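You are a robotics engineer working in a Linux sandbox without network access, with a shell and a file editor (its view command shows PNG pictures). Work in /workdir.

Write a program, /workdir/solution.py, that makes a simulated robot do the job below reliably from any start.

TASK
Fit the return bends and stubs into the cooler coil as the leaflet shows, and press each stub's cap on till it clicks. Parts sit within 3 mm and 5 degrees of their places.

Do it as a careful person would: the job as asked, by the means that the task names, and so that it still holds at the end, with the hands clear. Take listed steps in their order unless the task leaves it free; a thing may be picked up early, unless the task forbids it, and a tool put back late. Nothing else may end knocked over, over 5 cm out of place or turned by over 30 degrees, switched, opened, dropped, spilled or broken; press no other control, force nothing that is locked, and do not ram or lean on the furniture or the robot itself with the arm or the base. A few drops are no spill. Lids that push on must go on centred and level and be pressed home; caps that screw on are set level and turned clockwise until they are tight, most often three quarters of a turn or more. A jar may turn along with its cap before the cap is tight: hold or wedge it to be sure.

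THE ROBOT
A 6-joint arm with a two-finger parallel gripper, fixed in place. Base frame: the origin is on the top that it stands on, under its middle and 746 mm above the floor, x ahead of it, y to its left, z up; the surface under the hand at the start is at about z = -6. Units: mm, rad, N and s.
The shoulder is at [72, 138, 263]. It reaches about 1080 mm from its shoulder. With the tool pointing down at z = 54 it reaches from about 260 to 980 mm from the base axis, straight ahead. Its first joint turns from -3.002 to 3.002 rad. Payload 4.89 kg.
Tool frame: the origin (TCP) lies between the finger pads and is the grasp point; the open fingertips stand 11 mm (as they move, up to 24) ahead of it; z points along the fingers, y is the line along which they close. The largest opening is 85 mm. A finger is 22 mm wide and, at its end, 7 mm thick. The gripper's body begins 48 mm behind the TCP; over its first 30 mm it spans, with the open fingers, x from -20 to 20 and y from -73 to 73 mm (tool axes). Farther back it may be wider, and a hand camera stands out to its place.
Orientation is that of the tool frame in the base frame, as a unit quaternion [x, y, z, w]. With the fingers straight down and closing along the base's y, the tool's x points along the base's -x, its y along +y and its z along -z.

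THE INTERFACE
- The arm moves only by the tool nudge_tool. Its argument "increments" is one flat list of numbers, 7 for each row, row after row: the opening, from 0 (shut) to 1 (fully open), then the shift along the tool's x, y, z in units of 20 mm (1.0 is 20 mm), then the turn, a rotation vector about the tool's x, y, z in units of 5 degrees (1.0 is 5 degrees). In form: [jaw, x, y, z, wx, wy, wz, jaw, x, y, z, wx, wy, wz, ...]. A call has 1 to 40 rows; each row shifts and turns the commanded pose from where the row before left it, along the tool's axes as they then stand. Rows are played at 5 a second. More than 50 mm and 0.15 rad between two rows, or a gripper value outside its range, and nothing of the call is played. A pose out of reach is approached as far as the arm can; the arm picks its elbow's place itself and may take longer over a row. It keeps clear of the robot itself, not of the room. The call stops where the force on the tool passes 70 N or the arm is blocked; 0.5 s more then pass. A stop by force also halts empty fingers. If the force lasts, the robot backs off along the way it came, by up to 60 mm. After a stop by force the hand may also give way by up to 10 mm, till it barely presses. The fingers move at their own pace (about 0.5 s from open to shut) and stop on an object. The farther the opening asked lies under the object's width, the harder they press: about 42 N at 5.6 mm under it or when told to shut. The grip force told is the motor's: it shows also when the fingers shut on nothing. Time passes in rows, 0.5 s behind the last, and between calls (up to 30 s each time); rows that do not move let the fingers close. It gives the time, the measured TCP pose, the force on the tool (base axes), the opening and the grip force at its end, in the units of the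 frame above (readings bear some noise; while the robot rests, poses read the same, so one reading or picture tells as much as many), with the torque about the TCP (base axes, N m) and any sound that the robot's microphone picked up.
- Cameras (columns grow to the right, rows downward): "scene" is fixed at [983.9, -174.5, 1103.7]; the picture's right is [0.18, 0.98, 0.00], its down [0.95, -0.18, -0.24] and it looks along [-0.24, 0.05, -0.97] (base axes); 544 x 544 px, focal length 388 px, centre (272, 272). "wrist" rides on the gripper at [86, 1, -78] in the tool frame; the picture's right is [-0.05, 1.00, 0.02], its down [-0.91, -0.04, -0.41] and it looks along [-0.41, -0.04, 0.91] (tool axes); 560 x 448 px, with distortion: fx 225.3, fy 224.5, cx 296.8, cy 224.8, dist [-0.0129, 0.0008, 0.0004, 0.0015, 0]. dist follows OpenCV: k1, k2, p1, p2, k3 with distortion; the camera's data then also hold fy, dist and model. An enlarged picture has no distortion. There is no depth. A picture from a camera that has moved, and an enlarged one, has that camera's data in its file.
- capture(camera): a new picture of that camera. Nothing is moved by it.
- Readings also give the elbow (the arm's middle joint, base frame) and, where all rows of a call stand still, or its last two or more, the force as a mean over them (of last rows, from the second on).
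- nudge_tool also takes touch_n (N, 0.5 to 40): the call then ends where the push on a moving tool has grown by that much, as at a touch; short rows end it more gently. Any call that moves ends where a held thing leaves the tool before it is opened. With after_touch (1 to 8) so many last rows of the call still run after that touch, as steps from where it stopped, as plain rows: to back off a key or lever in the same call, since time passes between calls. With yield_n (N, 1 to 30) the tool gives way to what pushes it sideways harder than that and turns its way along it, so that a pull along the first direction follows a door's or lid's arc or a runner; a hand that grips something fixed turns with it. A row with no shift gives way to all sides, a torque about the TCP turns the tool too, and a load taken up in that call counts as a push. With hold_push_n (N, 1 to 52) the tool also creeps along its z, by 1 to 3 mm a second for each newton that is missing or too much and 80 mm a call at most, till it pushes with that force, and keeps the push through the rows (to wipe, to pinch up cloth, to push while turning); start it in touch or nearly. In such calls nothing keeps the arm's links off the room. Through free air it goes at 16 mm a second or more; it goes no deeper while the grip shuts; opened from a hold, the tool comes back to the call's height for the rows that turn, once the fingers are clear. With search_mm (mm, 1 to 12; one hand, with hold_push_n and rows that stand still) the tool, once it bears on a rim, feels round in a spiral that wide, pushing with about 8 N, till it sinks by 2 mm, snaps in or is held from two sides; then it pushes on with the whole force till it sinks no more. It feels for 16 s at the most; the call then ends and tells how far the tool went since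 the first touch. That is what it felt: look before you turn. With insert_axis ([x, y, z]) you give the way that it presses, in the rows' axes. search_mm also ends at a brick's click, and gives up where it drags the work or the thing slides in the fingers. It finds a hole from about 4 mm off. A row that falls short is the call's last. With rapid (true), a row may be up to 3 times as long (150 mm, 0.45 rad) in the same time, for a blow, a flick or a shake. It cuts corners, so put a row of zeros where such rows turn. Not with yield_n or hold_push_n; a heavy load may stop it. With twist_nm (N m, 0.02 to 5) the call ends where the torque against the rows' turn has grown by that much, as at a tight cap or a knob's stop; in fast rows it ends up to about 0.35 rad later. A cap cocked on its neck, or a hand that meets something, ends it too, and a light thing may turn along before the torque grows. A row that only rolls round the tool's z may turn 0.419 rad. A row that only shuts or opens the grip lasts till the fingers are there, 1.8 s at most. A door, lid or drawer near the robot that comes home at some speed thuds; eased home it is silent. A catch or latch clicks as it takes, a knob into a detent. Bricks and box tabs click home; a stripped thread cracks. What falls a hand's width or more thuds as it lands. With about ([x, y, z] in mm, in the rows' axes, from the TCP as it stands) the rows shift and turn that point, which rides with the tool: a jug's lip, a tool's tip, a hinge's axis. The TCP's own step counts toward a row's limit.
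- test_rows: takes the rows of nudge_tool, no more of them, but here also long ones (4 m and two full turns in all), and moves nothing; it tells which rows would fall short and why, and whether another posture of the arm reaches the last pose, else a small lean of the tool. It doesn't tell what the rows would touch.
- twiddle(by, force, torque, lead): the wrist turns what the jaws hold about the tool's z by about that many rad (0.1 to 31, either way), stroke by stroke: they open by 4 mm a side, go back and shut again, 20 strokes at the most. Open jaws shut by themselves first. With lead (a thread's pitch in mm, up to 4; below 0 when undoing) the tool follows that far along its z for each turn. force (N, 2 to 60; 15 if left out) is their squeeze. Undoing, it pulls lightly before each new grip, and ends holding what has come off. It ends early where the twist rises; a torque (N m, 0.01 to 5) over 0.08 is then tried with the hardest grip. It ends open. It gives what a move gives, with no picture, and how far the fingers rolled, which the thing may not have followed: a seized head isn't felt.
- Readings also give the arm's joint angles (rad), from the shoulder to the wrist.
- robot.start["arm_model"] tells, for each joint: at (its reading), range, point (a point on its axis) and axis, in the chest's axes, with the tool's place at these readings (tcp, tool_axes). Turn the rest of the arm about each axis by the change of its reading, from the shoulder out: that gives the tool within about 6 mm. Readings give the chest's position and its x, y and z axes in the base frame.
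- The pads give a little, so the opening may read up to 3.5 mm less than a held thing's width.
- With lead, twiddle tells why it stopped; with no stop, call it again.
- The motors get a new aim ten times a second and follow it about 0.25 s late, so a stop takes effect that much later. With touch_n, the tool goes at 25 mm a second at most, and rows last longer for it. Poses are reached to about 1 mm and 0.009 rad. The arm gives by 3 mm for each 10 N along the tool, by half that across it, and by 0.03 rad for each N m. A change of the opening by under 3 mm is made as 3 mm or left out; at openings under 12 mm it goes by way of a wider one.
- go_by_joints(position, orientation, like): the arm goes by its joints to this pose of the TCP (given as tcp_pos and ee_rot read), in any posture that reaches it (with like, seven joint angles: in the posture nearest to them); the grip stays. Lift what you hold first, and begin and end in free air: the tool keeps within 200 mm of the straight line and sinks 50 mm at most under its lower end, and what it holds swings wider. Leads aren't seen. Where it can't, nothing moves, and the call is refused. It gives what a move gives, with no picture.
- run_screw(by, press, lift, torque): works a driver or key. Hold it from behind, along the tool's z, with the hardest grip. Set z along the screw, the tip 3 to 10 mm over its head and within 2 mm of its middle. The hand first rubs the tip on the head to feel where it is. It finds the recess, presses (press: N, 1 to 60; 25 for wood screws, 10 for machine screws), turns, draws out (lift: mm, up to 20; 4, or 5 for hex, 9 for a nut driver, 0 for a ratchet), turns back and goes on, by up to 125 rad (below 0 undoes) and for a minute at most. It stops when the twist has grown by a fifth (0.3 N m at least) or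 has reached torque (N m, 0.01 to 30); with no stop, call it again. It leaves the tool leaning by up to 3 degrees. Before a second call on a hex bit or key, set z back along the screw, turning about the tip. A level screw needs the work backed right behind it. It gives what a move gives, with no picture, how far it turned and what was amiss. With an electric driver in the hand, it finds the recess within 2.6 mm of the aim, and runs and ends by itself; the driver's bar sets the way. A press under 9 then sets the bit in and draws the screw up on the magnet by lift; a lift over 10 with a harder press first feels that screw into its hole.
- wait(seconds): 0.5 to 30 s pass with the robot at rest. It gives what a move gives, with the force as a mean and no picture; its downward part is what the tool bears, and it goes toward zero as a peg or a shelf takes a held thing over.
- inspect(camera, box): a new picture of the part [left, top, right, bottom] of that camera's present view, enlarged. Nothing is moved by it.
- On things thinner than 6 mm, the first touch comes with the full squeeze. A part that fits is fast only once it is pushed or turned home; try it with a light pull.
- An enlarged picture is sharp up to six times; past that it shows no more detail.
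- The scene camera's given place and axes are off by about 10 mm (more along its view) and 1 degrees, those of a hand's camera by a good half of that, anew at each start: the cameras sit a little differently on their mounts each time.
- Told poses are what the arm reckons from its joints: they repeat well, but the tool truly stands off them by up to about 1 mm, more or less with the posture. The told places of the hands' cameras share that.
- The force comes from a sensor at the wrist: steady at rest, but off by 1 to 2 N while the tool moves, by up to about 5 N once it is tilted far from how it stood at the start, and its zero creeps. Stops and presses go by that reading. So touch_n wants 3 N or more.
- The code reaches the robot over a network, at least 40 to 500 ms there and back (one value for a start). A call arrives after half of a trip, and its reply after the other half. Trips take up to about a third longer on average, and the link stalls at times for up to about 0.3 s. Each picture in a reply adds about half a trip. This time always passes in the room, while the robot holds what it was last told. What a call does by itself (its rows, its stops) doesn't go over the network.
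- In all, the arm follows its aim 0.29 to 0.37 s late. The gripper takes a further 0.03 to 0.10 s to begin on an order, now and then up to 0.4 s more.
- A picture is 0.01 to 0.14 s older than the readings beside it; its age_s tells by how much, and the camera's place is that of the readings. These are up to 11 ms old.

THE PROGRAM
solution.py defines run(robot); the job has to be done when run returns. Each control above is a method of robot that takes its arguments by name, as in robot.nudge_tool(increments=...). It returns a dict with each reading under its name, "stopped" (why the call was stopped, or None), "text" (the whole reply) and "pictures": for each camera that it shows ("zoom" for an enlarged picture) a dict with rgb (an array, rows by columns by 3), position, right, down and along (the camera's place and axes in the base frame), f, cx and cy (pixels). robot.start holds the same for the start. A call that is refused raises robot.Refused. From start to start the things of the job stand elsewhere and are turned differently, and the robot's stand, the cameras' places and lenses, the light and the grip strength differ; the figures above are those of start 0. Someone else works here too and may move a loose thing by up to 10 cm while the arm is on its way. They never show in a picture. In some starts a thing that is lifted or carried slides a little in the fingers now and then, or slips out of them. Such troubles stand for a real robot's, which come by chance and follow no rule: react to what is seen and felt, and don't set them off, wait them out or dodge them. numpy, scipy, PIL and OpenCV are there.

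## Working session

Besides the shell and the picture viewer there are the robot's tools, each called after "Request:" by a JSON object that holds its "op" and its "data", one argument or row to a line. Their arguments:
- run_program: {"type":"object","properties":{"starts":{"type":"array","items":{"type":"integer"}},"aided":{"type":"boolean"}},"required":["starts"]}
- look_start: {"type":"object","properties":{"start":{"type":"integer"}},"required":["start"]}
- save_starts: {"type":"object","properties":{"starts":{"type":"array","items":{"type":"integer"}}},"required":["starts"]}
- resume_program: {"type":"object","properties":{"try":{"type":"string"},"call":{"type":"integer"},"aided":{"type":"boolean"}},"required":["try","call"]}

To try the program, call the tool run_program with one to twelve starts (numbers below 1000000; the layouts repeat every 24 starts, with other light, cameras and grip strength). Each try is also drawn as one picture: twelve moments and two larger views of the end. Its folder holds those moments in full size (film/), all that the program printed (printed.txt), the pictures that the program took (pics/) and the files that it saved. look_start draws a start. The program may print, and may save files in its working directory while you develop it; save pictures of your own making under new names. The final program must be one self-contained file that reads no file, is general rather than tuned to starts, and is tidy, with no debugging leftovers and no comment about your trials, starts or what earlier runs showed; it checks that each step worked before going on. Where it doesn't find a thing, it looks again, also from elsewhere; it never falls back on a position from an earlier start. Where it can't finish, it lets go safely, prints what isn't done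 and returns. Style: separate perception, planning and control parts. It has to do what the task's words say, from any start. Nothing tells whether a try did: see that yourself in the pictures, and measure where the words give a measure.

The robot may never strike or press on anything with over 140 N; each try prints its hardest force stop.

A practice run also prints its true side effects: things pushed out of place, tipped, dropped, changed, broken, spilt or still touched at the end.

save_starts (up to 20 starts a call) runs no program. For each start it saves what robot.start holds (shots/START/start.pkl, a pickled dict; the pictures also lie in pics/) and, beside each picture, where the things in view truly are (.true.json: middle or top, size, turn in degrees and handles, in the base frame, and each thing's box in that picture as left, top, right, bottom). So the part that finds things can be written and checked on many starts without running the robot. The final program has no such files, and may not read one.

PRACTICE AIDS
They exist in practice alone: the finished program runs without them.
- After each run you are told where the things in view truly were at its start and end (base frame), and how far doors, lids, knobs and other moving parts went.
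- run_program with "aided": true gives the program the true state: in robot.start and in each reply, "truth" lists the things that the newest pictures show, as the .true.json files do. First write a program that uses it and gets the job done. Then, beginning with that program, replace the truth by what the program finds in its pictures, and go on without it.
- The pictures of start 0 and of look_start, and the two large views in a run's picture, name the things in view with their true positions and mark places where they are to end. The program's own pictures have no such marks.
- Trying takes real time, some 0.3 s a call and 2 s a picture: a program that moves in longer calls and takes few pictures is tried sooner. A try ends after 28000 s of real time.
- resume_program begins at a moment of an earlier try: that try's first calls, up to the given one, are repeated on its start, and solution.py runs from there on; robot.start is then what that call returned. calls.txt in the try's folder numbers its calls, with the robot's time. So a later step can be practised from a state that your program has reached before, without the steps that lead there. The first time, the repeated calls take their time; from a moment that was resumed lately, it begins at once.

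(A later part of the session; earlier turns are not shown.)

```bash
            gaps.append(self.distance(np.linspace(a, b, count)).min(0) - radius)
''','''        gaps = [] if self.heading is None else [36 - 200 * np.abs(q[:, 0] - self.heading)]
        for index, (a, b, radius) in enumerate(links):
            count = int(norm(b[0] - a[0]) / 22) + 2
            gaps.append(self.distance(np.linspace(a, b, count), bench=index > 1, balls=index > 2).min(0) - radius)
''')
i=s.index('def plan_viewpoint')
s=s[:i]+'''def plan_viewpoint(room, camera, joints, opening, target, radius, eyes, costs, spin=None):
    """Tool poses, the best first, from which the hand camera sees a ball about a target from one of some eyes.

    camera is the camera's place in the tool frame. The ball is kept in the part of the
    picture that the fingers leave free; upright poses near the present joints are preferred.
    """
    kinematics = room.kinematics
    slack = np.clip(0.5 - radius / norm(target - eyes).min(), 0, 0.25)
    bearings = unit([(np.tan(x - 0.13), np.tan(y), 1) for x in np.unique([-slack, slack])
                     for y in (-0.2 - slack, 0, 0.2 + slack)])
    facing = np.swapaxes(TOOL_DOWN @ tool_axes(bearings @ TOOL_DOWN, 0.0), -1, -2)
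    yaws = np.arange(16) * np.pi / 8
    axes = tool_axes(unit(target - eyes)[:, None], yaws[None])[:, :, None] @ facing
    poses = make_pose(axes, eyes[:, None, None] - axes @ camera).reshape(-1, 4, 4)
    q, fits = kinematics.solve(poses)
    cost = np.repeat(costs, len(yaws) * len(bearings))
    cost += angle_between(poses[:, :3, 2], -UP) + norm(poses[:, :3, 3] - kinematics.forward(joints)[:3, 3]) / 600
    cost += 0.3 * np.abs(q[:, 5] - joints[5]) if spin is None else 2.0 * np.abs(q[:, 5] - spin)
    fits &= (q[:, 2] > 0.4) & (poses[:, 2, 2] < -0.5)
    if room.heading is not None:
        fits &= np.abs(q[:, 0] - room.heading) < 0.08
    order = np.flatnonzero(fits)[np.argsort(cost[fits])]
    for first in range(0, len(order), 200):
        batch = order[first:first + 200]
        batch = batch[room.arm_gap(q[batch]) > 14]
        if len(batch):
            clear = np.minimum(room.hand_gap(poses[batch], opening), room.hand_height(poses[batch], opening)) > 24
            yield from poses[batch[clear][:2]]


'''
open(p,'w').write(s)

p='dev/src/50_grasp.py'; s=open(p).read()
s=s.rstrip('\n')+'''


def plan_rest_poses(scene, part):
    """Poses on bare bench within easy reach at which a part can be set down for a new grip, and their costs."""
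    ground, room = scene.ground, scene.room(part)
    own = cKDTree(part.balls()[:, :2]).query(ground.cells[:, :2])[0] < 16
    space = np.minimum(cKDTree(ground.cells[~ground.bare & ~own]).query(ground.cells)[0] + 10,
                       room.distance(ground.cells + 45 * UP, bench=False))
    reach = norm((ground.cells - scene.kinematics.shoulder)[:, :2])
    costs = (np.maximum(110 - space, 0) / 80 + np.maximum(np.abs(reach - 590) - 170, 0) / 150
             + norm(ground.cells - part.middle) / 2000)
    costs[(space < 32 + part.shape.span / 2) | ~ground.bare | (to_local(scene.coil.pose, ground.cells)[:, 1] > 430)] = np.inf
    spots, spot_costs = [], []
    while len(spots) < 7 and np.isfinite(costs.min()):
        spots.append(ground.cells[costs.argmin()])
        spot_costs.append(costs.min())
        costs[norm(ground.cells - spots[-1]) < 90] = np.inf
    attitudes = [np.eye(3)] if part.shape.span or part.shape.is_cap else [np.eye(3), turn(0, np.pi)]
    axes = (turn(2, np.arange(16) * np.pi / 8)[:, None] @ np.array(attitudes)).reshape(-1, 3, 3)
    middle = part.shape.middle
    poses = make_pose(axes, np.reshape(spots, (-1, 1, 3)) + middle - axes @ middle)
    return poses.reshape(-1, 4, 4), np.repeat(spot_costs, len(axes))


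EASEL_OPENING = 50.0
EASEL_LIFT = 22.0


def plan_easel_grip(scene, easel, goal):
    """A tool pose on an easel's top edge from which it can be carried straight to a goal, or None."""
    kinematics = scene.kinematics
    options = np.array(list(itertools.product((0, -0.05, 0.05, -0.1, 0.1), np.radians(np.arange(-45, 46, 15)), (0, np.pi))))
    axes = easel.sheet[:3, :3] @ turn(2, options[:, 1]) @ turn(0, np.pi / 2) @ turn(2, options[:, 2])
    grips = make_pose(axes, easel.top_edge(options[:, 0]) - easel.sheet[:3, :3] @ [0, 7, 2])
    joints, fits = kinematics.solve(grips)
    costs = 6 * np.abs(options[:, 0]) + 0.4 * np.abs(options[:, 1]) + 0.05 * np.abs(joints[:, 5])
    room = scene.room(easel)
    for change in easel_way(easel, goal, 5):
        on_way, reached = kinematics.solve(change @ grips)
        fits &= reached & (np.abs(on_way[:, 5] - joints[:, 5]) < 2) & (room.gap(on_way, EASEL_OPENING) > 5)
    for end in (easel, goal):
        alone = Room(kinematics, room.bench, end.boxes())
        for distance in (0, APPROACH + 15):
            at_end, reached = kinematics.solve(backed(end.pose @ inverse(easel.pose) @ grips, distance))
            gaps = alone.arm_gap(at_end)
            fits &= reached & (gaps > -4)
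            costs += np.maximum(15 - gaps, 0) / 30
    return grips[fits][costs[fits].argmin()] if fits.any() else None


def easel_way(easel, goal, count):
    """Even steps from an easel's place to a goal, as changes of pose."""
    change = goal.values - easel.values
    change[3] = wrap(change[3])
    return [Leaflet(*easel.values + share * change).pose @ inverse(easel.pose) for share in np.linspace(0, 1, count)]


def plan_easel_shift(scene, easel, postures):
    """The nearest place on bare bench at which an easel leaves room for some rows of joints, and a grip for it."""
    kinematics, ground, room = scene.kinematics, scene.ground, scene.room(easel)
    taken = ground.cells[~ground.bare & (easel.boxes()[1].distance(ground.cells) > 28)]
    taken = taken[norm(taken - easel.pose[:3, 3]) < 650]
    frame = np.vstack([box.edge_points(20.0) for box in easel.boxes()[:2]])
    arm = joined(make_balls(np.linspace(a, b, 12), radius) for a, b, radius in kinematics.links(postures))
    hand = to_base(kinematics.forward(postures), np.vstack([box.corners() for box in hand_boxes(30.0)]))
    body = joined([arm, make_balls(hand, 0)])
    body = body[body[:, 2] - body[:, 3] < easel.top_edge()[0, 2] + 40]
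    pivot = at(easel.pose, (0, easel.width / 4, 0))
    shifts = np.array(list(itertools.product(range(-300, 301, 20), range(-100, 221, 20), range(-48, 49, 8))), float)
    shifts = shifts[np.argsort(norm(shifts * [1, 1, 3]))]
    for margin, (x, y, degrees) in itertools.product((24, 12), shifts):
        axes = turn(2, np.radians(degrees))
        change = make_pose(axes, pivot - axes @ pivot + easel.pose[:3, :3] @ [x, y, 0])
        goal = easel.moved(change)
        if (goal.board().distance(body[:, :3]) - body[:, 3]).min() < margin or goal.boxes()[1].distance(taken).min() < 6:
            continue
        gaps = [room.distance(to_base(step, frame), bench=False).min() for step in easel_way(easel, goal, 7)]
        if min(gaps) >= min(10, gaps[0] - 1):
            grip = plan_easel_grip(scene, easel, goal)
            if grip is not None:
                return goal, grip
    return None


'''
open(p,'w').write(s)

p='dev/src/60_ctl.py'; s=open(p).read()
s=s.replace('''        """Moves the commanded pose through these poses, a row each; tells whether all were played."""
''','''        """Moves the commanded pose through these poses, a row each; tells whether all were played."""
''')
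s=s.replace('''            if self.stopped or options.get("hold_push_n"):
                self.aim = self.pose
                return not self.stopped
''','''            if self.stopped:
                self.aim = self.pose
                return False
''')
s=s.replace('''        return self.play(kept + [poses[-1]])
''','''        corners = [self.aim, *kept, poses[-1]]
        return self.play([pose for a, b in zip(corners, corners[1:]) for pose in self._between(a, b, self.ROW_SHIFT)])

    def _between(self, start, goal, step):
        shift = goal[:3, 3] - start[:3, 3]
        rotvec = to_rotvec(start[:3, :3].T @ goal[:3, :3])
        count = int(max(norm(shift) / step, norm(rotvec) / self.ROW_TURN)) + 1
        shares = np.arange(1, count + 1)[:, None] / count
        return make_pose(start[:3, :3] @ from_rotvec(shares * rotvec), start[:3, 3] + shares * shift)
''')
i=s.index('        shift = goal[:3, 3] - self.aim'); j=s.index('    def travel')
s=s[:i]+'''        return self.play([*self._between(self.aim, goal, step), *[goal] * rest], **options)

    def shift(self, shift, step=10.0, **options):
        return self.line(shifted(self.aim, shift), step, **options)

    def back_off(self, distance):
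        return self.line(backed(self.aim, distance), 10.0)

    def settle(self, goal, tolerance=0.3):
        """Trims the commanded pose till the measured one is at a goal close by."""
        for _ in range(5):
            shift = goal[:3, 3] - self.pose[:3, 3]
            rotvec = to_rotvec(goal[:3, :3] @ self.pose[:3, :3].T)
            if norm(shift * [1, 1, 0.5]) + 30 * norm(rotvec) < tolerance:
                break
            if not self.line(make_pose(from_rotvec(0.8 * rotvec) @ self.aim[:3, :3], self.aim[:3, 3] + 0.8 * shift)):
                raise Trouble(f"the arm stopped ({self.stopped})")

    def grip(self, opening):
        self.jaw = opening
        self.play([self.aim] * 2)

'''+s[j:]
open(p,'w').write(s)
E
cat > dev/src/70_job.py <<'E'
class Lookout:
    """Takes the cameras where they are needed and keeps the scene up to date."""

    USUAL_RIM = 89.0
    EASEL_HEIGHT = 310.0
    SIGHTS = cone(np.radians([0, 14, 27, 38, 50]), 12)
    EASEL_PLACES = (((0, 260, 0), (190, 110), 0.36), ((30, 875, np.pi), (230, 150), 0.66))
    CALIBRATION = ((260, 0.0, 0.0, 1.6), (170, 0.35, 1.6, 0.8), (260, 0.6, 0.0, 0.0),
                   (170, 0.0, 0.0, -0.8), (260, 0.6, -1.6, -1.2), (200, 0.45, 3.1, -1.8))

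    def __init__(self, arm):
        self.arm = arm
        self.scene = None
        self.heading = arm.joints[0]
        self.sightings = []
        self.watched = None

    def room(self):
        """Till the easels are known, the arm stays above their height and does not swing its shoulder."""
        if self.heading is None:
            return self.scene.room()
        return Room(self.arm.kinematics, self.EASEL_HEIGHT, ROBOT_STAND, heading=self.heading)

    def raised_joints(self, heading):
        return np.array([heading, -0.3, 1.65, 1.35, np.pi / 2, 0.0])

    def withdraw(self):
        """Draws the hand up and in, without a swing of the first joint."""
        arm = self.arm
        arm.travel(self.room(), arm.kinematics.forward(self.raised_joints(arm.joints[0])))

    def view(self, target, radius, distance, fault=None, spin=None):
        """A view of a ball from a side that has not been used for it; fault(eye) tells what speaks against an eye."""
        arm, room = self.arm, self.room()
        ranges = np.array([1.0, 1.35, 1.8, 2.5]) * distance
        ranges = ranges[ranges < 800]
        sights = np.tile(self.SIGHTS, (len(ranges), 1))
        eyes = target - np.repeat(ranges, len(self.SIGHTS))[:, None] * sights
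        costs = 2.5 * np.log(norm(eyes - target) / distance) + [fault(eye) if fault else 0 for eye in eyes]
        used = [sight for place, sight in self.sightings if norm(place - target) < 15]
        for age, sight in enumerate(reversed(used[-4:] if spin is None else [])):
            costs += 4 * 0.5 ** age * ramp(angle_between(sights, sight), 0.85, 0)
        poses = plan_viewpoint(room, arm.camera_on_tool[:3, 3], arm.joints, arm.jaw, target, radius, eyes, costs, spin)
        for pose in itertools.islice(poses, 8):
            path = plan_path(room, arm.joints, arm.kinematics.solve(pose)[0], max(arm.jaw, arm.opening))
            if path is not None:
                if not arm.follow(path):
                    raise Trouble(f"the arm stopped on its way ({arm.stopped})")
                arm.play([arm.aim])
                view = arm.look(target, radius)
                self.sightings.append((target, unit(target - view.eye)))
                return view
        raise Trouble("the camera can't be brought to look at a place")

    def scene_views(self):
        for x, y in ((122, 122), (0, 0), (244, 0), (0, 244), (244, 244)):
            yield self.arm.enlarge("scene", [x, y, x + 300, y + 300])

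    def spot_coil(self):
        """Finds the coil roughly: with the scene camera, else with the hand camera from several places."""
        self.withdraw()
        places = (turn(2, a) @ [620, 0, self.USUAL_RIM] for a in (0, -0.6, 0.6, -1.2, 1.2))
        best = 0.4, None, None
        for view in itertools.chain(self.scene_views(), (self.view(place, 300, 560) for place in places)):
            best = max(best, (*find_coil(view, self.USUAL_RIM), view), key=lambda found: found[0])
            if best[0] > 0.65:
                break
        _, coil, self.first_view = best
        if coil is None:
            raise Trouble("the coil is not to be seen")
        self.first_view.mount.cast = colour_cast(self.first_view, coil)
        self.scene = Scene(self.arm.kinematics, coil)
        DBG("coil seen", best[0], coil.values)

    def spot_easels(self):
        """Finds the easels that stand behind the coil, from high up, with a first calibration of the camera."""
        scene = self.scene
        self.calibrate(2.0)
        for (x, y, yaw), reach, swing in self.EASEL_PLACES:
            width = scene.easels[0].width if scene.easels else Leaflet.USUAL_WIDTH
            guess = Leaflet(*scene.on_bench(x, y), scene.coil.values[3] + yaw, width)
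            easel = self.locate_easel(guess, reach, swing, bool(scene.easels))
            if easel:
                scene.easels.append(easel)
            elif not scene.easels:
                raise Trouble("the leaflet is not to be seen")
        self.heading = None

    def locate_easel(self, guess, reach, swing, sized=True):
        line_maps = []
        for count in range(1, 6):
            line_maps.append(LineMap(self.view(at(guess.pose, (0, 100, 110)), 260 + reach[0] / 2, 560)))
            if count >= 3:
                support, easel = find_easel(line_maps, guess, reach, swing, sized)
                DBG("easel", support, easel.values)
                if support > 0.42:
                    return easel
        return None

    def calibrate(self, distance=1.0):
        """Measures the coil and the hand camera's mount together, from views with the hand turned all ways."""
        scene, mount = self.scene, self.arm.mounts["wrist"]
        for _ in range(3):
            views = [self.view(scene.coil.pose[:3, 3], 200, 420, self.hiding(scene.coil.sockets))]
            quality, coil = find_coil(views[0], scene.coil.values[2])
            if quality < 0.4:
                continue
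            middle = coil.pose[:3, 3]
            outward = np.arctan2(*(middle - self.arm.kinematics.shoulder)[1::-1])
            for length, lean, side, spin in self.CALIBRATION:
                sight = turn(2, outward + side) @ [np.sin(lean), 0, -np.cos(lean)]
                views.append(self.view(middle, 135, length * distance, lambda eye: 3 * angle_between(middle - eye, sight), spin))
            coil, error, misfit = fit_coil_and_mount(views, coil)
            DBG("calibrated", coil.values, error, misfit)
            if misfit < 0.6 * distance:
                mount.set(error)
                mount.cast = colour_cast(views[0], coil)
                scene.coil, scene.kit = coil, Kit(coil.scale)
                return
        raise Trouble("the coil's sockets can't be measured")

    def hiding(self, points):
        """How much speaks against an eye for seeing some points: things in between, or too steep a look."""
        boxes = self.scene.clutter().boxes
        points = points[np.min([box.distance(points) for box in boxes], 0) > 0]

        def fault(eye):
            if not len(points):
                return 0.0
            hidden = np.min([box.entry(eye, points) for box in boxes], 0) < 1
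            return 6 * hidden.mean() + 1.5 * abs(angle_between(eye - points.mean(0), UP) - 0.45)

        return fault

    def read_leaflet(self):
        """Reads the plan till two views agree; gives its links and whether the long stub goes in at IN."""
        scene, readings = self.scene, {}
        for _ in range(6):
            easel = scene.easels[0]
            target, facing = easel.on_sheet(np.array([[0.1, 0.17, 0]]))[0], easel.sheet[:3, 2]
            view = self.view(target, 190, 380, lambda eye: 3 * angle_between(eye - target, facing))
            found = find_leaflet(view, easel.pose[:3, 3] * [1, 1, 0] + scene.coil.bench * UP, 330)
            if found:
                scene.easels[0], links = found
                readings.setdefault(links, []).append(view)
                if len(readings[links]) == 2:
                    return links, long_stub_at_inlet(readings[links], scene.easels[0])
        raise Trouble("the leaflet can't be read")

    def area_views(self, middle, count):
        span = np.linspace(-120, 120, 7)
        fault = self.hiding(middle + level_grid(span, span, 15).reshape(-1, 3) @ self.scene.coil.pose[:3, :3].T)
        views = []
        for _ in range(count):
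            try:
                views.append(self.view(middle + 25 * UP, 200, 390, fault))
            except Trouble as trouble:
                DBG("no view", middle, trouble)
                break
        return views

    def survey(self):
        """Looks over the whole bench for loose parts."""
        scene = self.scene
        middles = [scene.on_bench(x, y) for x, y in ((-390, -65), (-390, 185), (-130, 185), (-130, -65),
                                                     (130, -65), (130, 185), (390, 185), (390, -65))]
        views = [view for middle in middles for view in self.area_views(middle, 2)]
        scene.update_parts(views, scene.on_bench(0, 0), np.inf)
        DBG("survey", *[(p.shape.name, p.middle.round().tolist(), round(float(p.match), 2)) for p in scene.parts])

    def rescan(self, place):
        """Looks again at the bench round a place."""
        middle = np.array([*place[:2], self.scene.coil.bench])
        views = self.area_views(middle, 3)
        if views:
            self.scene.update_parts(views, middle, 220)
        DBG("rescan", place, *[(p.shape.name, p.middle.round().tolist(), round(float(p.match), 2)) for p in self.scene.parts])

    def examine(self, part, count=2):
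        """Measures a part's pose from close by; gives the fitted part, and wide views from the same places."""
        scene = self.scene
        clutter = scene.clutter(part)
        full = 2 * len(part.shape.line) + 32

        def fault(eye):
            points, normals = outline(part, eye)
            beside = points + 1.5 * normals
            clear = ~clutter.confuses(eye, beside) & (np.min([box.entry(eye, beside) for box in clutter.boxes], 0) > 1)
            return 4 * (1 - clear.sum() / full) + 1.5 * abs(angle_between(eye - part.middle, UP) - 0.6)

        close, wide = [], []
        for _ in range(count + 1):
            close.append(self.view(part.middle, 62, 220, fault))
            wide.append(self.arm.look(part.middle, 170))
            if len(close) >= count:
                fitted = fit_part(close, part, clutter, tilt=0.05 if part.shape.is_cap else 0.3)
                if fitted.match > 0.8 or fitted.match < 0.35:
                    break
        DBG("examined", part.shape.name, fitted.middle, fitted.match, "tilt", np.degrees(fitted.tilt), "moved", fitted.offset_from(part))
        return fitted, wide


class Fitter:
    """Does the job: clears the way, fits the parts step by step, checks them and tidies up."""

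    GOOD_MATCH = 0.65
    FEELS = ((0, 0), (2.2, 0), (-2.2, 0), (0, 2), (0, -2), (4.4, 0), (-4.4, 0), (2.2, 2), (-2.2, -2), (2.2, -2), (-2.2, 2))

    def __init__(self, robot):
        self.arm = Arm(robot)
        self.lookout = Lookout(self.arm)
        self.steps = []
        self.held = None
        self.homes = []
        self.postures = np.zeros((0, 6))
        self.setbacks = []

    @property
    def scene(self):
        return self.lookout.scene

    def prepare(self):
        lookout = self.lookout
        lookout.spot_coil()
        lookout.spot_easels()
        corners = np.array([self.scene.on_bench(x, y) for x in (-480, 0, 480) for y in (-120, 150)])
        headings = self.arm.kinematics.aim(corners, np.tile(-UP, (len(corners), 1)), 0.0)[0][:, 0]
        headings = [*headings[norm(corners - self.arm.kinematics.shoulder * [1, 1, 0]) > 280], self.arm.joints[0]]
        self.make_room(np.array([lookout.raised_joints(h) for h in np.linspace(min(headings), max(headings), 24)]))
        lookout.calibrate()
        self.steps = plan_seats(self.scene.coil, self.scene.kit, *lookout.read_leaflet())
        lookout.survey()

    # ------------------------------------------------------------ easels

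    def make_room(self, postures):
        """Moves aside the easels that the arm would touch in these postures; tells whether any was moved."""
        scene, moved = self.scene, False
        self.postures = np.vstack([self.postures, postures])
        for index, easel in reversed(list(enumerate(scene.easels))):
            if Room(scene.kinematics, -np.inf, easel.boxes()).gap(postures, 30.0).min() > 6:
                continue
            views = [v for x in (-300, 300) for v in self.lookout.area_views(at(easel.pose, (x, 130, 0)), 2)]
            scene.update_ground(views + self.lookout.area_views(at(easel.pose, (0, 300, 0)), 2))
            shift = plan_easel_shift(scene, easel, self.postures)
            DBG("shift easel", index, easel.values, shift and shift[0].values)
            if shift:
                self.homes.append((index, easel))
                self.carry_easel(index, *shift)
                moved = True
        return moved

    def carry_easel(self, index, goal, grip):
        arm, scene = self.arm, self.scene
        easel = scene.easels[index]
        arm.jaw = EASEL_OPENING
        arm.travel(scene.room(), backed(grip, APPROACH + 15))
        try:
            if not arm.line(grip, 5.0, touch_n=5):
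                raise Trouble("the hand met the easel too early")
            for opening in (30.0, 15.0, 0.0):
                arm.grip(opening)
            DBG("easel gripped", arm.opening, arm.force)
            arm.shift(EASEL_LIFT * UP, 4.0)
            DBG("easel lifted", arm.opening, arm.force)
            way = easel_way(easel, goal, int(goal.offset_from(easel) / 12) + 2)
            carried = arm.play([change @ arm.aim for change in way])
            arm.shift(-EASEL_LIFT * UP, 3.0, touch_n=15)
            DBG("easel set", arm.opening, arm.force, arm.pose[2, 3] - grip[2, 3])
        finally:
            arm.grip(EASEL_OPENING)
            arm.back_off(APPROACH + 15)
        scene.easels[index] = goal
        scene.easels[index] = self.lookout.locate_easel(goal, (40, 40) if carried else (250, 200), 0.12 if carried else 0.8) or goal

    def put_easels_back(self):
        scene = self.scene
        while self.homes:
            index, home = self.homes[-1]
            for _ in range(3):
                grip = plan_easel_grip(scene, scene.easels[index], home)
                if grip is None:
                    raise Trouble("an easel can't be put back")
                self.carry_easel(index, home, grip)
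                if scene.easels[index].offset_from(home) < 25:
                    break
            self.homes.pop()

    # ------------------------------------------------------------ one part

    def confirm(self, part, shift):
        """The part's pose in one more picture from where the hand is; it has to be about where it was."""
        view = self.arm.look(part.middle, 30 + part.shape.height / 2)
        clutter = self.scene.clutter(part)
        seen = fit_part([view], part, clutter, (3 * shift, 2 * shift, 1.5, 1.5), shift, 0.012 * shift)
        count = outline_match([view], part, clutter)[1, 0]
        DBG("confirm", seen.match, count, to_local(self.arm.pose, np.array([seen.pose[:3, 3]]))[0] - to_local(self.arm.pose, np.array([part.pose[:3, 3]]))[0])
        if count < 12:
            return part
        if seen.match < 0.5 * count / (count + 6):
            raise Trouble(f"the {part.shape.name} is not where it was")
        return seen

    def pick(self, part, plan):
        arm, scene = self.arm, self.scene
        arm.jaw = plan.opening
        arm.travel(scene.room(), backed(plan.pick, APPROACH))
        arm.settle(backed(plan.pick, APPROACH), 0.8)
        self.confirm(part, 0.7)
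        if not arm.shift(APPROACH * plan.pick[:3, 2], 5.0, touch_n=6) and norm(arm.pose[:3, 3] - plan.pick[:3, 3]) > 2:
            raise Trouble(f"the fingers met something beside the {part.shape.name}")
        arm.settle(plan.pick, 0.6)
        seen = self.confirm(part, 0.7)
        arm.grip(0.0)
        DBG("gripped", arm.opening, plan.width, arm.force)
        if not -4.5 < arm.opening - 2 * part.shape.radius < 3.5:
            raise Trouble(f"the fingers did not close on the {part.shape.name}")
        scene.parts.remove(part)
        self.held = Part(part.shape, inverse(arm.pose) @ seen.pose)
        arm.shift(LIFT * UP, 6.0, rest=1)
        self.check_hold()

    def check_hold(self):
        """Makes sure that the part is still in the fingers, and sees whether it has slid."""
        arm, shape = self.arm, self.held.shape
        if arm.opening < shape.radius:
            raise Trouble(f"the {shape.name} slipped out of the fingers")
        self.held = Part(shape, inverse(arm.pose) @ self.confirm(Part(shape, arm.pose @ self.held.pose), 2.5).pose)

    def carry_over(self, goal, height):
        """Brings the held part to a height over a goal; gives the tool pose that puts it at the goal."""
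        arm = self.arm
        arm.travel(self.scene.room(), shifted(goal @ inverse(self.held.pose), height * UP), self.held.balls())
        arm.play([arm.aim])
        self.check_hold()
        return goal @ inverse(self.held.pose)

    def release(self):
        arm, opening = self.arm, 2 * self.held.shape.radius + JAW_PLAY
        arm.grip(opening)
        self.held = None
        arm.back_off(APPROACH)

    def set_down(self, goal):
        """Stands the held part on the bench."""
        arm, shape = self.arm, self.held.shape
        place = self.carry_over(goal, LIFT)
        arm.line(shifted(place, 6 * UP), 8.0)
        arm.settle(shifted(place, 6 * UP), 0.8)
        arm.shift(-10 * UP, 0.8, touch_n=3)
        self.scene.parts.append(Part(shape, arm.pose @ self.held.pose))
        self.release()

    def insert(self, goal):
        """Lowers the held part into its seat, feeling round for the mouth where it bears on the rim."""
        arm = self.arm
        depth = Coil.SEAT_DEPTH * self.scene.coil.scale
        place = self.carry_over(goal, LIFT + 10)
        across = unit(place[:3, 1] * [1, 1, 0])
        for along, sideways in self.FEELS:
            above = shifted(place, along * np.cross(across, UP) + sideways * across + (depth + 4) * UP)
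            arm.line(above, 6.0)
            arm.settle(above)
            arm.shift(-(depth + 12) * UP, 1.5, touch_n=9)
            short = arm.pose[2, 3] - place[2, 3]
            DBG("insert", along, sideways, "short", short, (arm.pose[:3, 3] - above[:3, 3])[:2], arm.force)
            if arm.opening < self.held.shape.radius or short < 0.5 * depth:
                return self.release()
            arm.shift(4 * UP)
        arm.shift(LIFT * UP)
        raise Trouble(f"the {self.held.shape.name} does not go in")

    def press(self, part, force):
        """Presses on a part's top with the shut fingertips, till it clicks or the force is reached."""
        arm, scene = self.arm, self.scene
        directions = cone(np.radians([0, 6, 12]), 8)
        axes = tool_axes(directions[:, None], np.arange(16)[None] * np.pi / 8).reshape(-1, 3, 3)
        tools = backed(make_pose(axes, part.top), fingertip(0.0))
        costs = crampedness(scene.room(part), tools, 0.0) + 5 * angle_between(axes[..., 2], -UP)
        costs += 0.05 * np.abs(arm.kinematics.solve(tools)[0][:, 5] - arm.joints[5])
        if not np.isfinite(costs.min()):
            raise Trouble(f"the {part.shape.name} can't be pressed")
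        tool = tools[costs.argmin()]
        arm.jaw = 0.0
        arm.travel(scene.room(), shifted(tool, 20 * UP))
        arm.settle(shifted(tool, 20 * UP), 0.6)
        arm.heard.clear()
        resting = arm.force[2]
        arm.shift(-30 * UP, 2.0, touch_n=5)
        first = arm.pose[2, 3]
        for _ in range(14):
            if arm.clicked() or arm.force[2] - resting > force:
                break
            arm.shift(-2 * UP, 1.0)
        DBG("pressed", first - tool[2, 3], arm.pose[:3, 3] - tool[:3, 3], arm.force, arm.heard)
        arm.line(shifted(tool, 30 * UP), 6.0)
        return arm.clicked()

    def check_seat(self, seat):
        """Looks at a part that was put in its seat, presses it home where needed, and notes how it sits."""
        scene = self.scene
        if seat.shape.is_cap:
            scene.seated[seat] = seat
            if not self.press(seat, 55):
                del scene.seated[seat]
                raise Trouble(f"the {seat.shape.name} did not click")
        for _ in range(2):
            scene.seated[seat] = seat
            part = scene.seated[seat] = self.lookout.examine(seat)[0]
            if part.match > self.GOOD_MATCH and part.offset_from(seat) < 2.5:
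                return
            if part.match < self.GOOD_MATCH or part.offset_from(seat) > 10:
                break
            self.press(part, 45)
        del scene.seated[seat]
        scene.parts.append(part)
        raise Trouble(f"the {seat.shape.name} does not sit right")

    def plan_move(self, part, seats):
        """A way into one of the seats, else to a place on the bench; gives (transfer, seat or None) or None."""
        scene = self.scene
        goals = [equal_poses(part.shape, seat.pose) for seat in seats]
        for room in (scene.room(part), scene.room(part, scene.ground)):
            direct = plan_transfer(room, part, np.vstack(goals)) if seats else None
            staged = None if direct and direct.cost < 1.3 else plan_transfer(room, part, *plan_rest_poses(scene, part))
            DBG("plan", part.shape.name, *[p and (round(p.cost, 2), int(np.degrees(angle_between(p.pick[:3, 2], -UP)))) for p in (direct, staged)])
            if direct and not (staged and staged.cost < direct.cost + 0.3):
                return direct, min(seats, key=Part(part.shape, direct.goal).offset_from)
            if staged:
                return staged, None
        return None

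    def free_part(self, part):
        """Clears the way to a part that can't be taken: moves an easel, or sets a neighbour aside."""
        scene = self.scene
        plan = plan_transfer(scene.room(part, *scene.easels), part, part.pose[None])
        if plan and self.make_room(scene.kinematics.solve(np.array([plan.pick, backed(plan.pick, APPROACH)]))[0]):
            return
        for other in sorted(scene.parts, key=lambda p: norm(p.middle - part.middle))[1:]:
            if norm(other.middle - part.middle) < 110 and self.plan_move(other, []):
                return self.move_part(other, [])
        raise Trouble(f"the {part.shape.name} is out of reach")

    def move_part(self, known, seats):
        """Takes a loose part to one of some seats, or a stage of the way there."""
        scene, lookout = self.scene, self.lookout
        part, wide = lookout.examine(known)
        scene.parts.remove(known)
        if part.match < self.GOOD_MATCH:
            raise Trouble(f"the {part.shape.name} is not where it was")
        scene.parts.append(part)
        scene.update_ground(wide)
        missed = scene.missed_parts(wide)
        if missed:
            return lookout.rescan(missed[0].middle)
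        move = self.plan_move(part, seats)
        if move is None:
            return self.free_part(part)
        plan, seat = move
        self.pick(part, plan)
        if seat is None:
            return self.set_down(plan.goal)
        self.insert(plan.goal)
        self.check_seat(seat)

    # ------------------------------------------------------------ the whole job

    def next_part(self, seats):
        """The loose part to take next: a sure one that has given no trouble, the farthest first."""
        def rank(part):
            troubles = sum(norm(place - part.middle) < 25 for place in self.setbacks)
            return troubles + 4 * max(0.75 - part.match, 0) - norm(part.middle[:2]) / 2000

        return min((p for p in self.scene.parts if any(p.shape is seat.shape for seat in seats)), key=rank, default=None)

    def free_hand(self):
        """Sets down what the fingers hold, opens them and backs away."""
        arm = self.arm
        if self.held and arm.opening > self.held.shape.radius:
            part = Part(self.held.shape, arm.pose @ self.held.pose)
            goals, costs = plan_rest_poses(self.scene, part)
            tools = goals @ inverse(self.held.pose)
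            costs = costs + crampedness(self.scene.room(), tools, 2 * part.shape.radius + JAW_PLAY)
            if len(costs) and np.isfinite(costs.min()):
                return self.set_down(goals[costs.argmin()])
            arm.shift(-300 * UP, 5.0, touch_n=4)
        self.held = None
        arm.grip(min(max(arm.jaw, arm.opening + JAW_PLAY if arm.jaw == 0 else 0), FULL_OPENING))
        if arm.pose[2, 3] < 200:
            arm.back_off(APPROACH)

    def do_step(self, seats):
        scene, surveys = self.scene, 0
        for _ in range(4 * len(seats) + 8):
            empty = [seat for seat in seats if seat not in scene.seated]
            part = self.next_part(empty)
            if not empty or (part is None and surveys == 2):
                return
            if part is None:
                surveys += 1
                self.lookout.survey()
                continue
            try:
                self.move_part(part, [seat for seat in empty if seat.shape is part.shape])
            except Trouble as trouble:
                print(f"Looking again: {trouble}.")
                place = self.arm.pose[:3, 3] if self.held else part.middle
                self.setbacks.append(part.middle)
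                self.free_hand()
                self.lookout.rescan(place)

    def fit_parts(self):
        *tubes, caps = self.steps
        for seats in tubes:
            self.do_step(seats)
        ready = []
        for stub, cap in zip(tubes[-1], caps):
            if stub in self.scene.seated:
                cap.pose = shifted(cap.pose, (self.scene.seated[stub].top - stub.top) * [1, 1, 0])
                ready.append(cap)
        self.do_step(ready)

    def run(self):
        for stage in (self.prepare, self.fit_parts, self.free_hand, self.put_easels_back, self.lookout.withdraw):
            try:
                stage()
            except Trouble as trouble:
                print(f"Given up: {trouble}.")
        left = [seat.shape.name for seats in self.steps for seat in seats if seat not in self.scene.seated]
        if left or not self.steps:
            print("Not fitted:", ", ".join(left) or "all parts")
        else:
            print("All parts are fitted.")


def run(robot):
    Fitter(robot).run()
E
python3 - <<'E'
p='/workdir/dev/src/30_parts.py'; s=open(p).read()
s=s.replace('''    def confuses(self, view, points):
        confused = in_line_with(view.eye, points, self.balls)''','''    def confuses(self, eye, points):
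        confused = in_line_with(eye, points, self.balls)''').replace("board.entry(view.eye, points, 2.0)","board.entry(eye, points, 2.0)").replace("clutter.confuses(view, ","clutter.confuses(view.eye, ")
open(p,'w').write(s)
p='/workdir/dev/rec.py'; s=open(p).read()
s=s.replace("print(' ' * 1500)","print(' ' * 3200)")
open(p,'w').write(s)
E
cat > build.sh <<'E'
#!/bin/sh
cd /workdir && cat dev/src/*.py dev/rec.py > solution.py && python3 -c "import solution"
E
chmod +x build.sh && ./build.sh && python3 dev/t_parts.py 0 9 10 | cut -c1-600
```

```text
0 4.0 mean [ 0.51  0.13 -0.6   0.61  0.92] max [0.99 1.03 2.74 1.46] minmatch 0.66 [('MISS', 'short bend', [-283.0, 206.0, -70.0])]
9 7.9 mean [-0.62 -0.6  -1.03  1.24  0.82] max [2.82 1.53 3.99 2.7 ] minmatch 0.63 []
10 4.3 mean [0.19 0.35 0.36 0.31 0.93] max [0.66 0.91 1.88 1.82] minmatch 0.9 [('MISS', 'long stub', [405.0, -27.0, -43.0]), ('GHOST', 'long stub', [410.0, -31.0, -48.0], 0.85)]
```

Request:
{"op": "run_program", "data": {
  "starts": [0],
  "aided": true
}}

```text
start 0: the program crashed; ended at 637 s after 457 calls; force stops 0; side effects: coil bend5 is still touched; picture: runs/009_start0/film.png
truly, at the start (base frame, mm): long return bend middle [769.0, 356.0, 22.0], turned 146.0 degrees; short return bend middle [299.0, -38.0, 22.0], turned -105.0 degrees; short return bend middle [489.0, 82.0, 22.0], turned -120.0 degrees; short return bend middle [396.0, -382.0, 22.0], turned -4.0 degrees; long return bend middle [353.0, -49.0, 22.0], turned -95.0 degrees; short return bend middle [899.0, 357.0, 22.0], turned 95.0 degrees; short return bend middle [510.0, -322.0, 22.0], turned 49.0 degrees; short return bend middle [633.0, -207.0, 22.0], turned 20.0 degrees; long return bend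 middle [835.0, -25.0, 22.0], turned -122.0 degrees; short copper stub middle [965.0, 69.0, 24.0], turned -166.0 degrees; long copper stub middle [915.0, 216.0, 45.0], turned -154.0 degrees; red stub cap middle [678.0, 291.0, 2.0], turned 164.0 degrees; blue stub cap middle [587.0, 150.0, 2.0], turned 162.0 degrees; coil leaflet middle [431.0, 279.0, 130.0], turned 46.0 degrees
truly, at the end (base frame, mm): long return bend middle [700.0, -35.0, 107.0], turned 175.0 degrees; short return bend middle [489.0, 82.0, 22.0], turned -120.0 degrees; short return bend middle [396.0, -382.0, 22.0], turned -4.0 degrees; long return bend middle [628.0, -29.0, 107.0], turned -95.0 degrees; short return bend middle [570.0, -78.0, 107.0], turned -50.0 degrees; short return bend middle [510.0, -322.0, 22.0], turned 49.0 degrees; short return bend middle [633.0, -207.0, 22.0], turned 20.0 degrees; long return bend middle [556.0, -23.0, 107.0], turned 175.0 degrees; short copper stub middle [965.0, 69.0, 24.0], turned -166.0 degrees; long copper stub middle [915.0, 216.0, 45.0], turned -154.0 degrees; red stub cap middle [678.0, 291.0, 2.0], turned 164.0 degrees; blue stub cap middle [587.0, 150.0, 2.0], turned 162.0 degrees; bend rack middle [443.0, -212.0, 3.0], turned 40.0 degrees; coil leaflet middle [431.0, 279.0, 130.0], turned 46.0 degrees; bend rack middle [854.0, 166.0, 3.0], turned 58.0 degrees
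                                                                                                                                                                                                                                                                                                                                                                                                                                                                                                                                                                                                                                                                                                                                                                                                                                                                                                                                                                                                                                                                                                                                                                                                                                                                                                                                                                                                             
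Traceback (most recent call last):
  File "solution.py", line 2111, in run
    try: _run(r)
         ~~~~^^^
  File "solution.py", line 2090, in run
    Fitter(robot).run()
    ~~~~~~~~~~~~~~~~~^^
  File "solution.py", line 2079, in run
    stage()
    ~~~~~^^
  File "solution.py", line 2068, in fit_parts
    self.do_step(seats)
    ~~~~~~~~~~~~^^^^^^^
  File "solution.py", line 2057, in do_step
    self.move_part(part, [seat for seat in empty if seat.shape is part.shape])
    ~~~~~~~~~~~~~~^^^^^^^^^^^^^^^^^^^^^^^^^^^^^^^^^^^^^^^^^^^^^^^^^^^^^^^^^^^^
  File "solution.py", line 2017, in move_part
    self.check_seat(seat)
    ~~~~~~~~~~~~~~~^^^^^^
  File "solution.py", line 1967, in check_seat
    self.press(part, 45)
    ~~~~~~~~~~^^^^^^^^^^
  File "solution.py", line 1945, in press
    if arm.clicked() or arm.force[2] - resting > force:
       ^^^^^^^^^^^
AttributeError: 'Arm' object has no attribute 'clicked'
```

```bash
cd /workdir && wc -l solution.py && cut -c1-210 runs/009_start0/printed.txt | head -90
```

```text
2114 solution.py
#2 coil seen 0.93 [623.65, -6.45, 89.0, 0.71, 51.49]
#23 calibrated [648.06, -12.41, 89.91, 0.7, 51.1] [-1.14, 7.14, -1.09, 0.88, -2.54, -1.21] 0.28
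#32 easel 0.74 [502.82, 208.92, -6.95, 0.79, 431.47]
#41 easel 0.66 [87.04, 658.82, -7.47, 4.03, 431.47]
#62 calibrated [648.23, -12.27, 91.09, 0.7, 51.0] [-0.37, 7.67, -1.24, 0.91, -2.86, -1.42] 0.31
#116 survey ('long bend', [354.0, -48.0, 21.0], 0.98) ('long bend', [769.0, 357.0, 22.0], 0.96) ('long bend', [836.0, -24.0, 21.0], 0.95) ('short bend', [899.0, 357.0, 22.0], 0.96) ('short bend', [397.0, -382.0
#124 examined long bend [768.59, 356.41, 21.7] 0.98 tilt 0.14 moved 0.67
#124 plan long bend (np.float64(0.03), 0) None
#127 confirm 0.93 106 [0.06, 0.45, 0.1]
#134 confirm 0.9 98 [-0.18, 0.37, 0.02]
#135 gripped 15.1 16.32 [0.47, 0.0, 0.05]
#137 confirm 0.91 65 [-0.17, 0.06, 0.43]
#140 confirm 0.84 53 [-0.34, -0.33, 0.09]
#147 insert 0 0 short -0.94 [0.88, 0.11] [0.8, 0.2, 0.6]
#157 examined long bend [700.72, -34.42, 106.75] 0.83 tilt 0.25 moved 0.72
#165 examined long bend [835.29, -24.94, 21.58] 0.97 tilt 0.1 moved 0.95
#165 plan long bend (np.float64(0.88), 15) None
#168 confirm 0.91 75 [0.13, 0.13, 0.16]
#170 confirm 0.84 80 [0.01, 0.43, 0.15]
#171 gripped 15.5 17.1 [0.6, 0.04, 0.26]
#173 confirm 0.74 48 [2.41, 2.0, 1.3]
#176 confirm 0.81 37 [0.39, -0.03, 0.34]
#183 insert 0 0 short 10.26 [-0.54, -0.39] [1.2, 0.2, 0.6]
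#191 insert 2.2 0 short 10.66 [0.27, 0.44] [1.2, 0.3, 0.5]
#199 insert -2.2 0 short 10.06 [0.15, 0.28] [0.6, -0.1, 0.6]
#207 insert 0 2 short 10.36 [-0.05, 0.22] [0.7, 0.4, 0.9]
#215 insert 0 -2 short 10.26 [0.57, 0.4] [1.1, 0.1, 0.4]
#223 insert 4.4 0 short 10.76 [0.78, -1.03] [0.7, 0.1, 0.8]
#227 insert -4.4 0 short 9.56 [0.53, 0.55] [0.7, 0.3, 0.7]
#235 insert 2.2 2 short 10.76 [-0.44, 0.05] [0.9, 0.3, 0.5]
#243 insert -2.2 -2 short 8.96 [0.06, -0.53] [0.4, 0.2, 0.5]
#251 insert 2.2 -2 short 10.56 [0.18, 0.03] [1.0, 0.2, 0.7]
#259 insert -2.2 2 short 9.66 [-0.16, -0.41] [0.9, 0.7, 0.5]
Looking again: the long bend does not go in.
#264 confirm 0.77 51 [-0.22, 0.28, 0.18]
#279 rescan [583.3, -24.5, 169.6] ('short bend', [633.0, -206.0, 23.0], 0.95) ('short bend', [490.0, 82.0, 22.0], 0.95) ('blue cap', [587.0, 150.0, 3.0], 0.95) ('short stub', [360.0, -18.0, 23.0], 0.66) ('short
#287 examined long bend [255.75, -366.11, 21.54] 0.97 tilt 0.07 moved 7.4
#287 plan long bend (np.float64(0.05), 0) None
#294 confirm 0.93 106 [0.11, 0.51, 0.12]
#301 confirm 0.9 96 [-0.06, 0.47, 0.07]
#302 gripped 15.1 16.32 [0.43, -0.17, 0.45]
#304 confirm 0.91 64 [-0.09, 0.04, 0.59]
#307 confirm 0.85 53 [-0.76, 0.04, -0.05]
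#314 insert 0 0 short -1.36 [0.49, 0.53] [-0.2, -0.1, 1.0]
#324 examined long bend [556.33, -22.54, 106.45] 0.81 tilt 0.24 moved 0.96
#372 survey ('short bend', [489.0, 82.0, 21.0], 0.97) ('long bend', [353.0, -49.0, 21.0], 0.93) ('short bend', [633.0, -207.0, 22.0], 0.96) ('short bend', [899.0, 357.0, 21.0], 0.95) ('short bend', [511.0, -321
#380 examined long bend [353.5, -48.98, 21.86] 0.98 tilt 0.07 moved 0.52
#380 plan long bend (np.float64(0.49), 7) None
#383 confirm 0.89 75 [0.06, 0.08, 0.11]
#390 confirm 0.91 82 [0.15, -0.08, 0.18]
#391 gripped 15.5 16.32 [0.41, 0.19, 1.09]
#393 confirm 0.89 46 [-1.06, 0.57, 0.09]
#396 confirm 0.86 45 [-0.66, -0.38, -0.07]
#403 insert 0 0 short -0.56 [0.08, -1.25] [0.4, -0.5, 0.7]
#413 examined long bend [628.67, -28.65, 106.19] 0.84 tilt 0.59 moved 1.08
#421 examined short bend [898.41, 356.87, 21.62] 0.98 tilt 0.05 moved 0.49
#421 plan short bend (np.float64(0.26), 7) None
#428 confirm 0.92 96 [-0.08, -0.11, 0.07]
#431 confirm 0.94 95 [-0.03, 0.16, 0.08]
#432 gripped 15.5 16.45 [0.44, -0.11, 0.32]
#434 confirm 0.9 55 [-0.12, -2.33, 0.82]
#437 confirm 0.85 44 [-0.41, 0.15, -0.01]
#444 insert 0 0 short -1.19 [0.86, 0.09] [0.1, -0.1, 1.0]
#454 examined short bend [570.92, -78.69, 106.5] 0.81 tilt 7.7 moved 4.73
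Traceback (most recent call last):
  File "solution.py", line 2111, in run
    try: _run(r)
         ~~~~^^^
  File "solution.py", line 2090, in run
    Fitter(robot).run()
    ~~~~~~~~~~~~~~~~~^^
  File "solution.py", line 2079, in run
    stage()
    ~~~~~^^
  File "solution.py", line 2068, in fit_parts
    self.do_step(seats)
    ~~~~~~~~~~~~^^^^^^^
  File "solution.py", line 2057, in do_step
    self.move_part(part, [seat for seat in empty if seat.shape is part.shape])
    ~~~~~~~~~~~~~~^^^^^^^^^^^^^^^^^^^^^^^^^^^^^^^^^^^^^^^^^^^^^^^^^^^^^^^^^^^^
  File "solution.py", line 2017, in move_part
    self.check_seat(seat)
    ~~~~~~~~~~~~~~~^^^^^^
  File "solution.py", line 1967, in check_seat
    self.press(part, 45)
    ~~~~~~~~~~^^^^^^^^^^
  File "solution.py", line 1945, in press
    if arm.clicked() or arm.force[2] - resting > force:
       ^^^^^^^^^^^
AttributeError: 'Arm' object has no attribute 'clicked'
```

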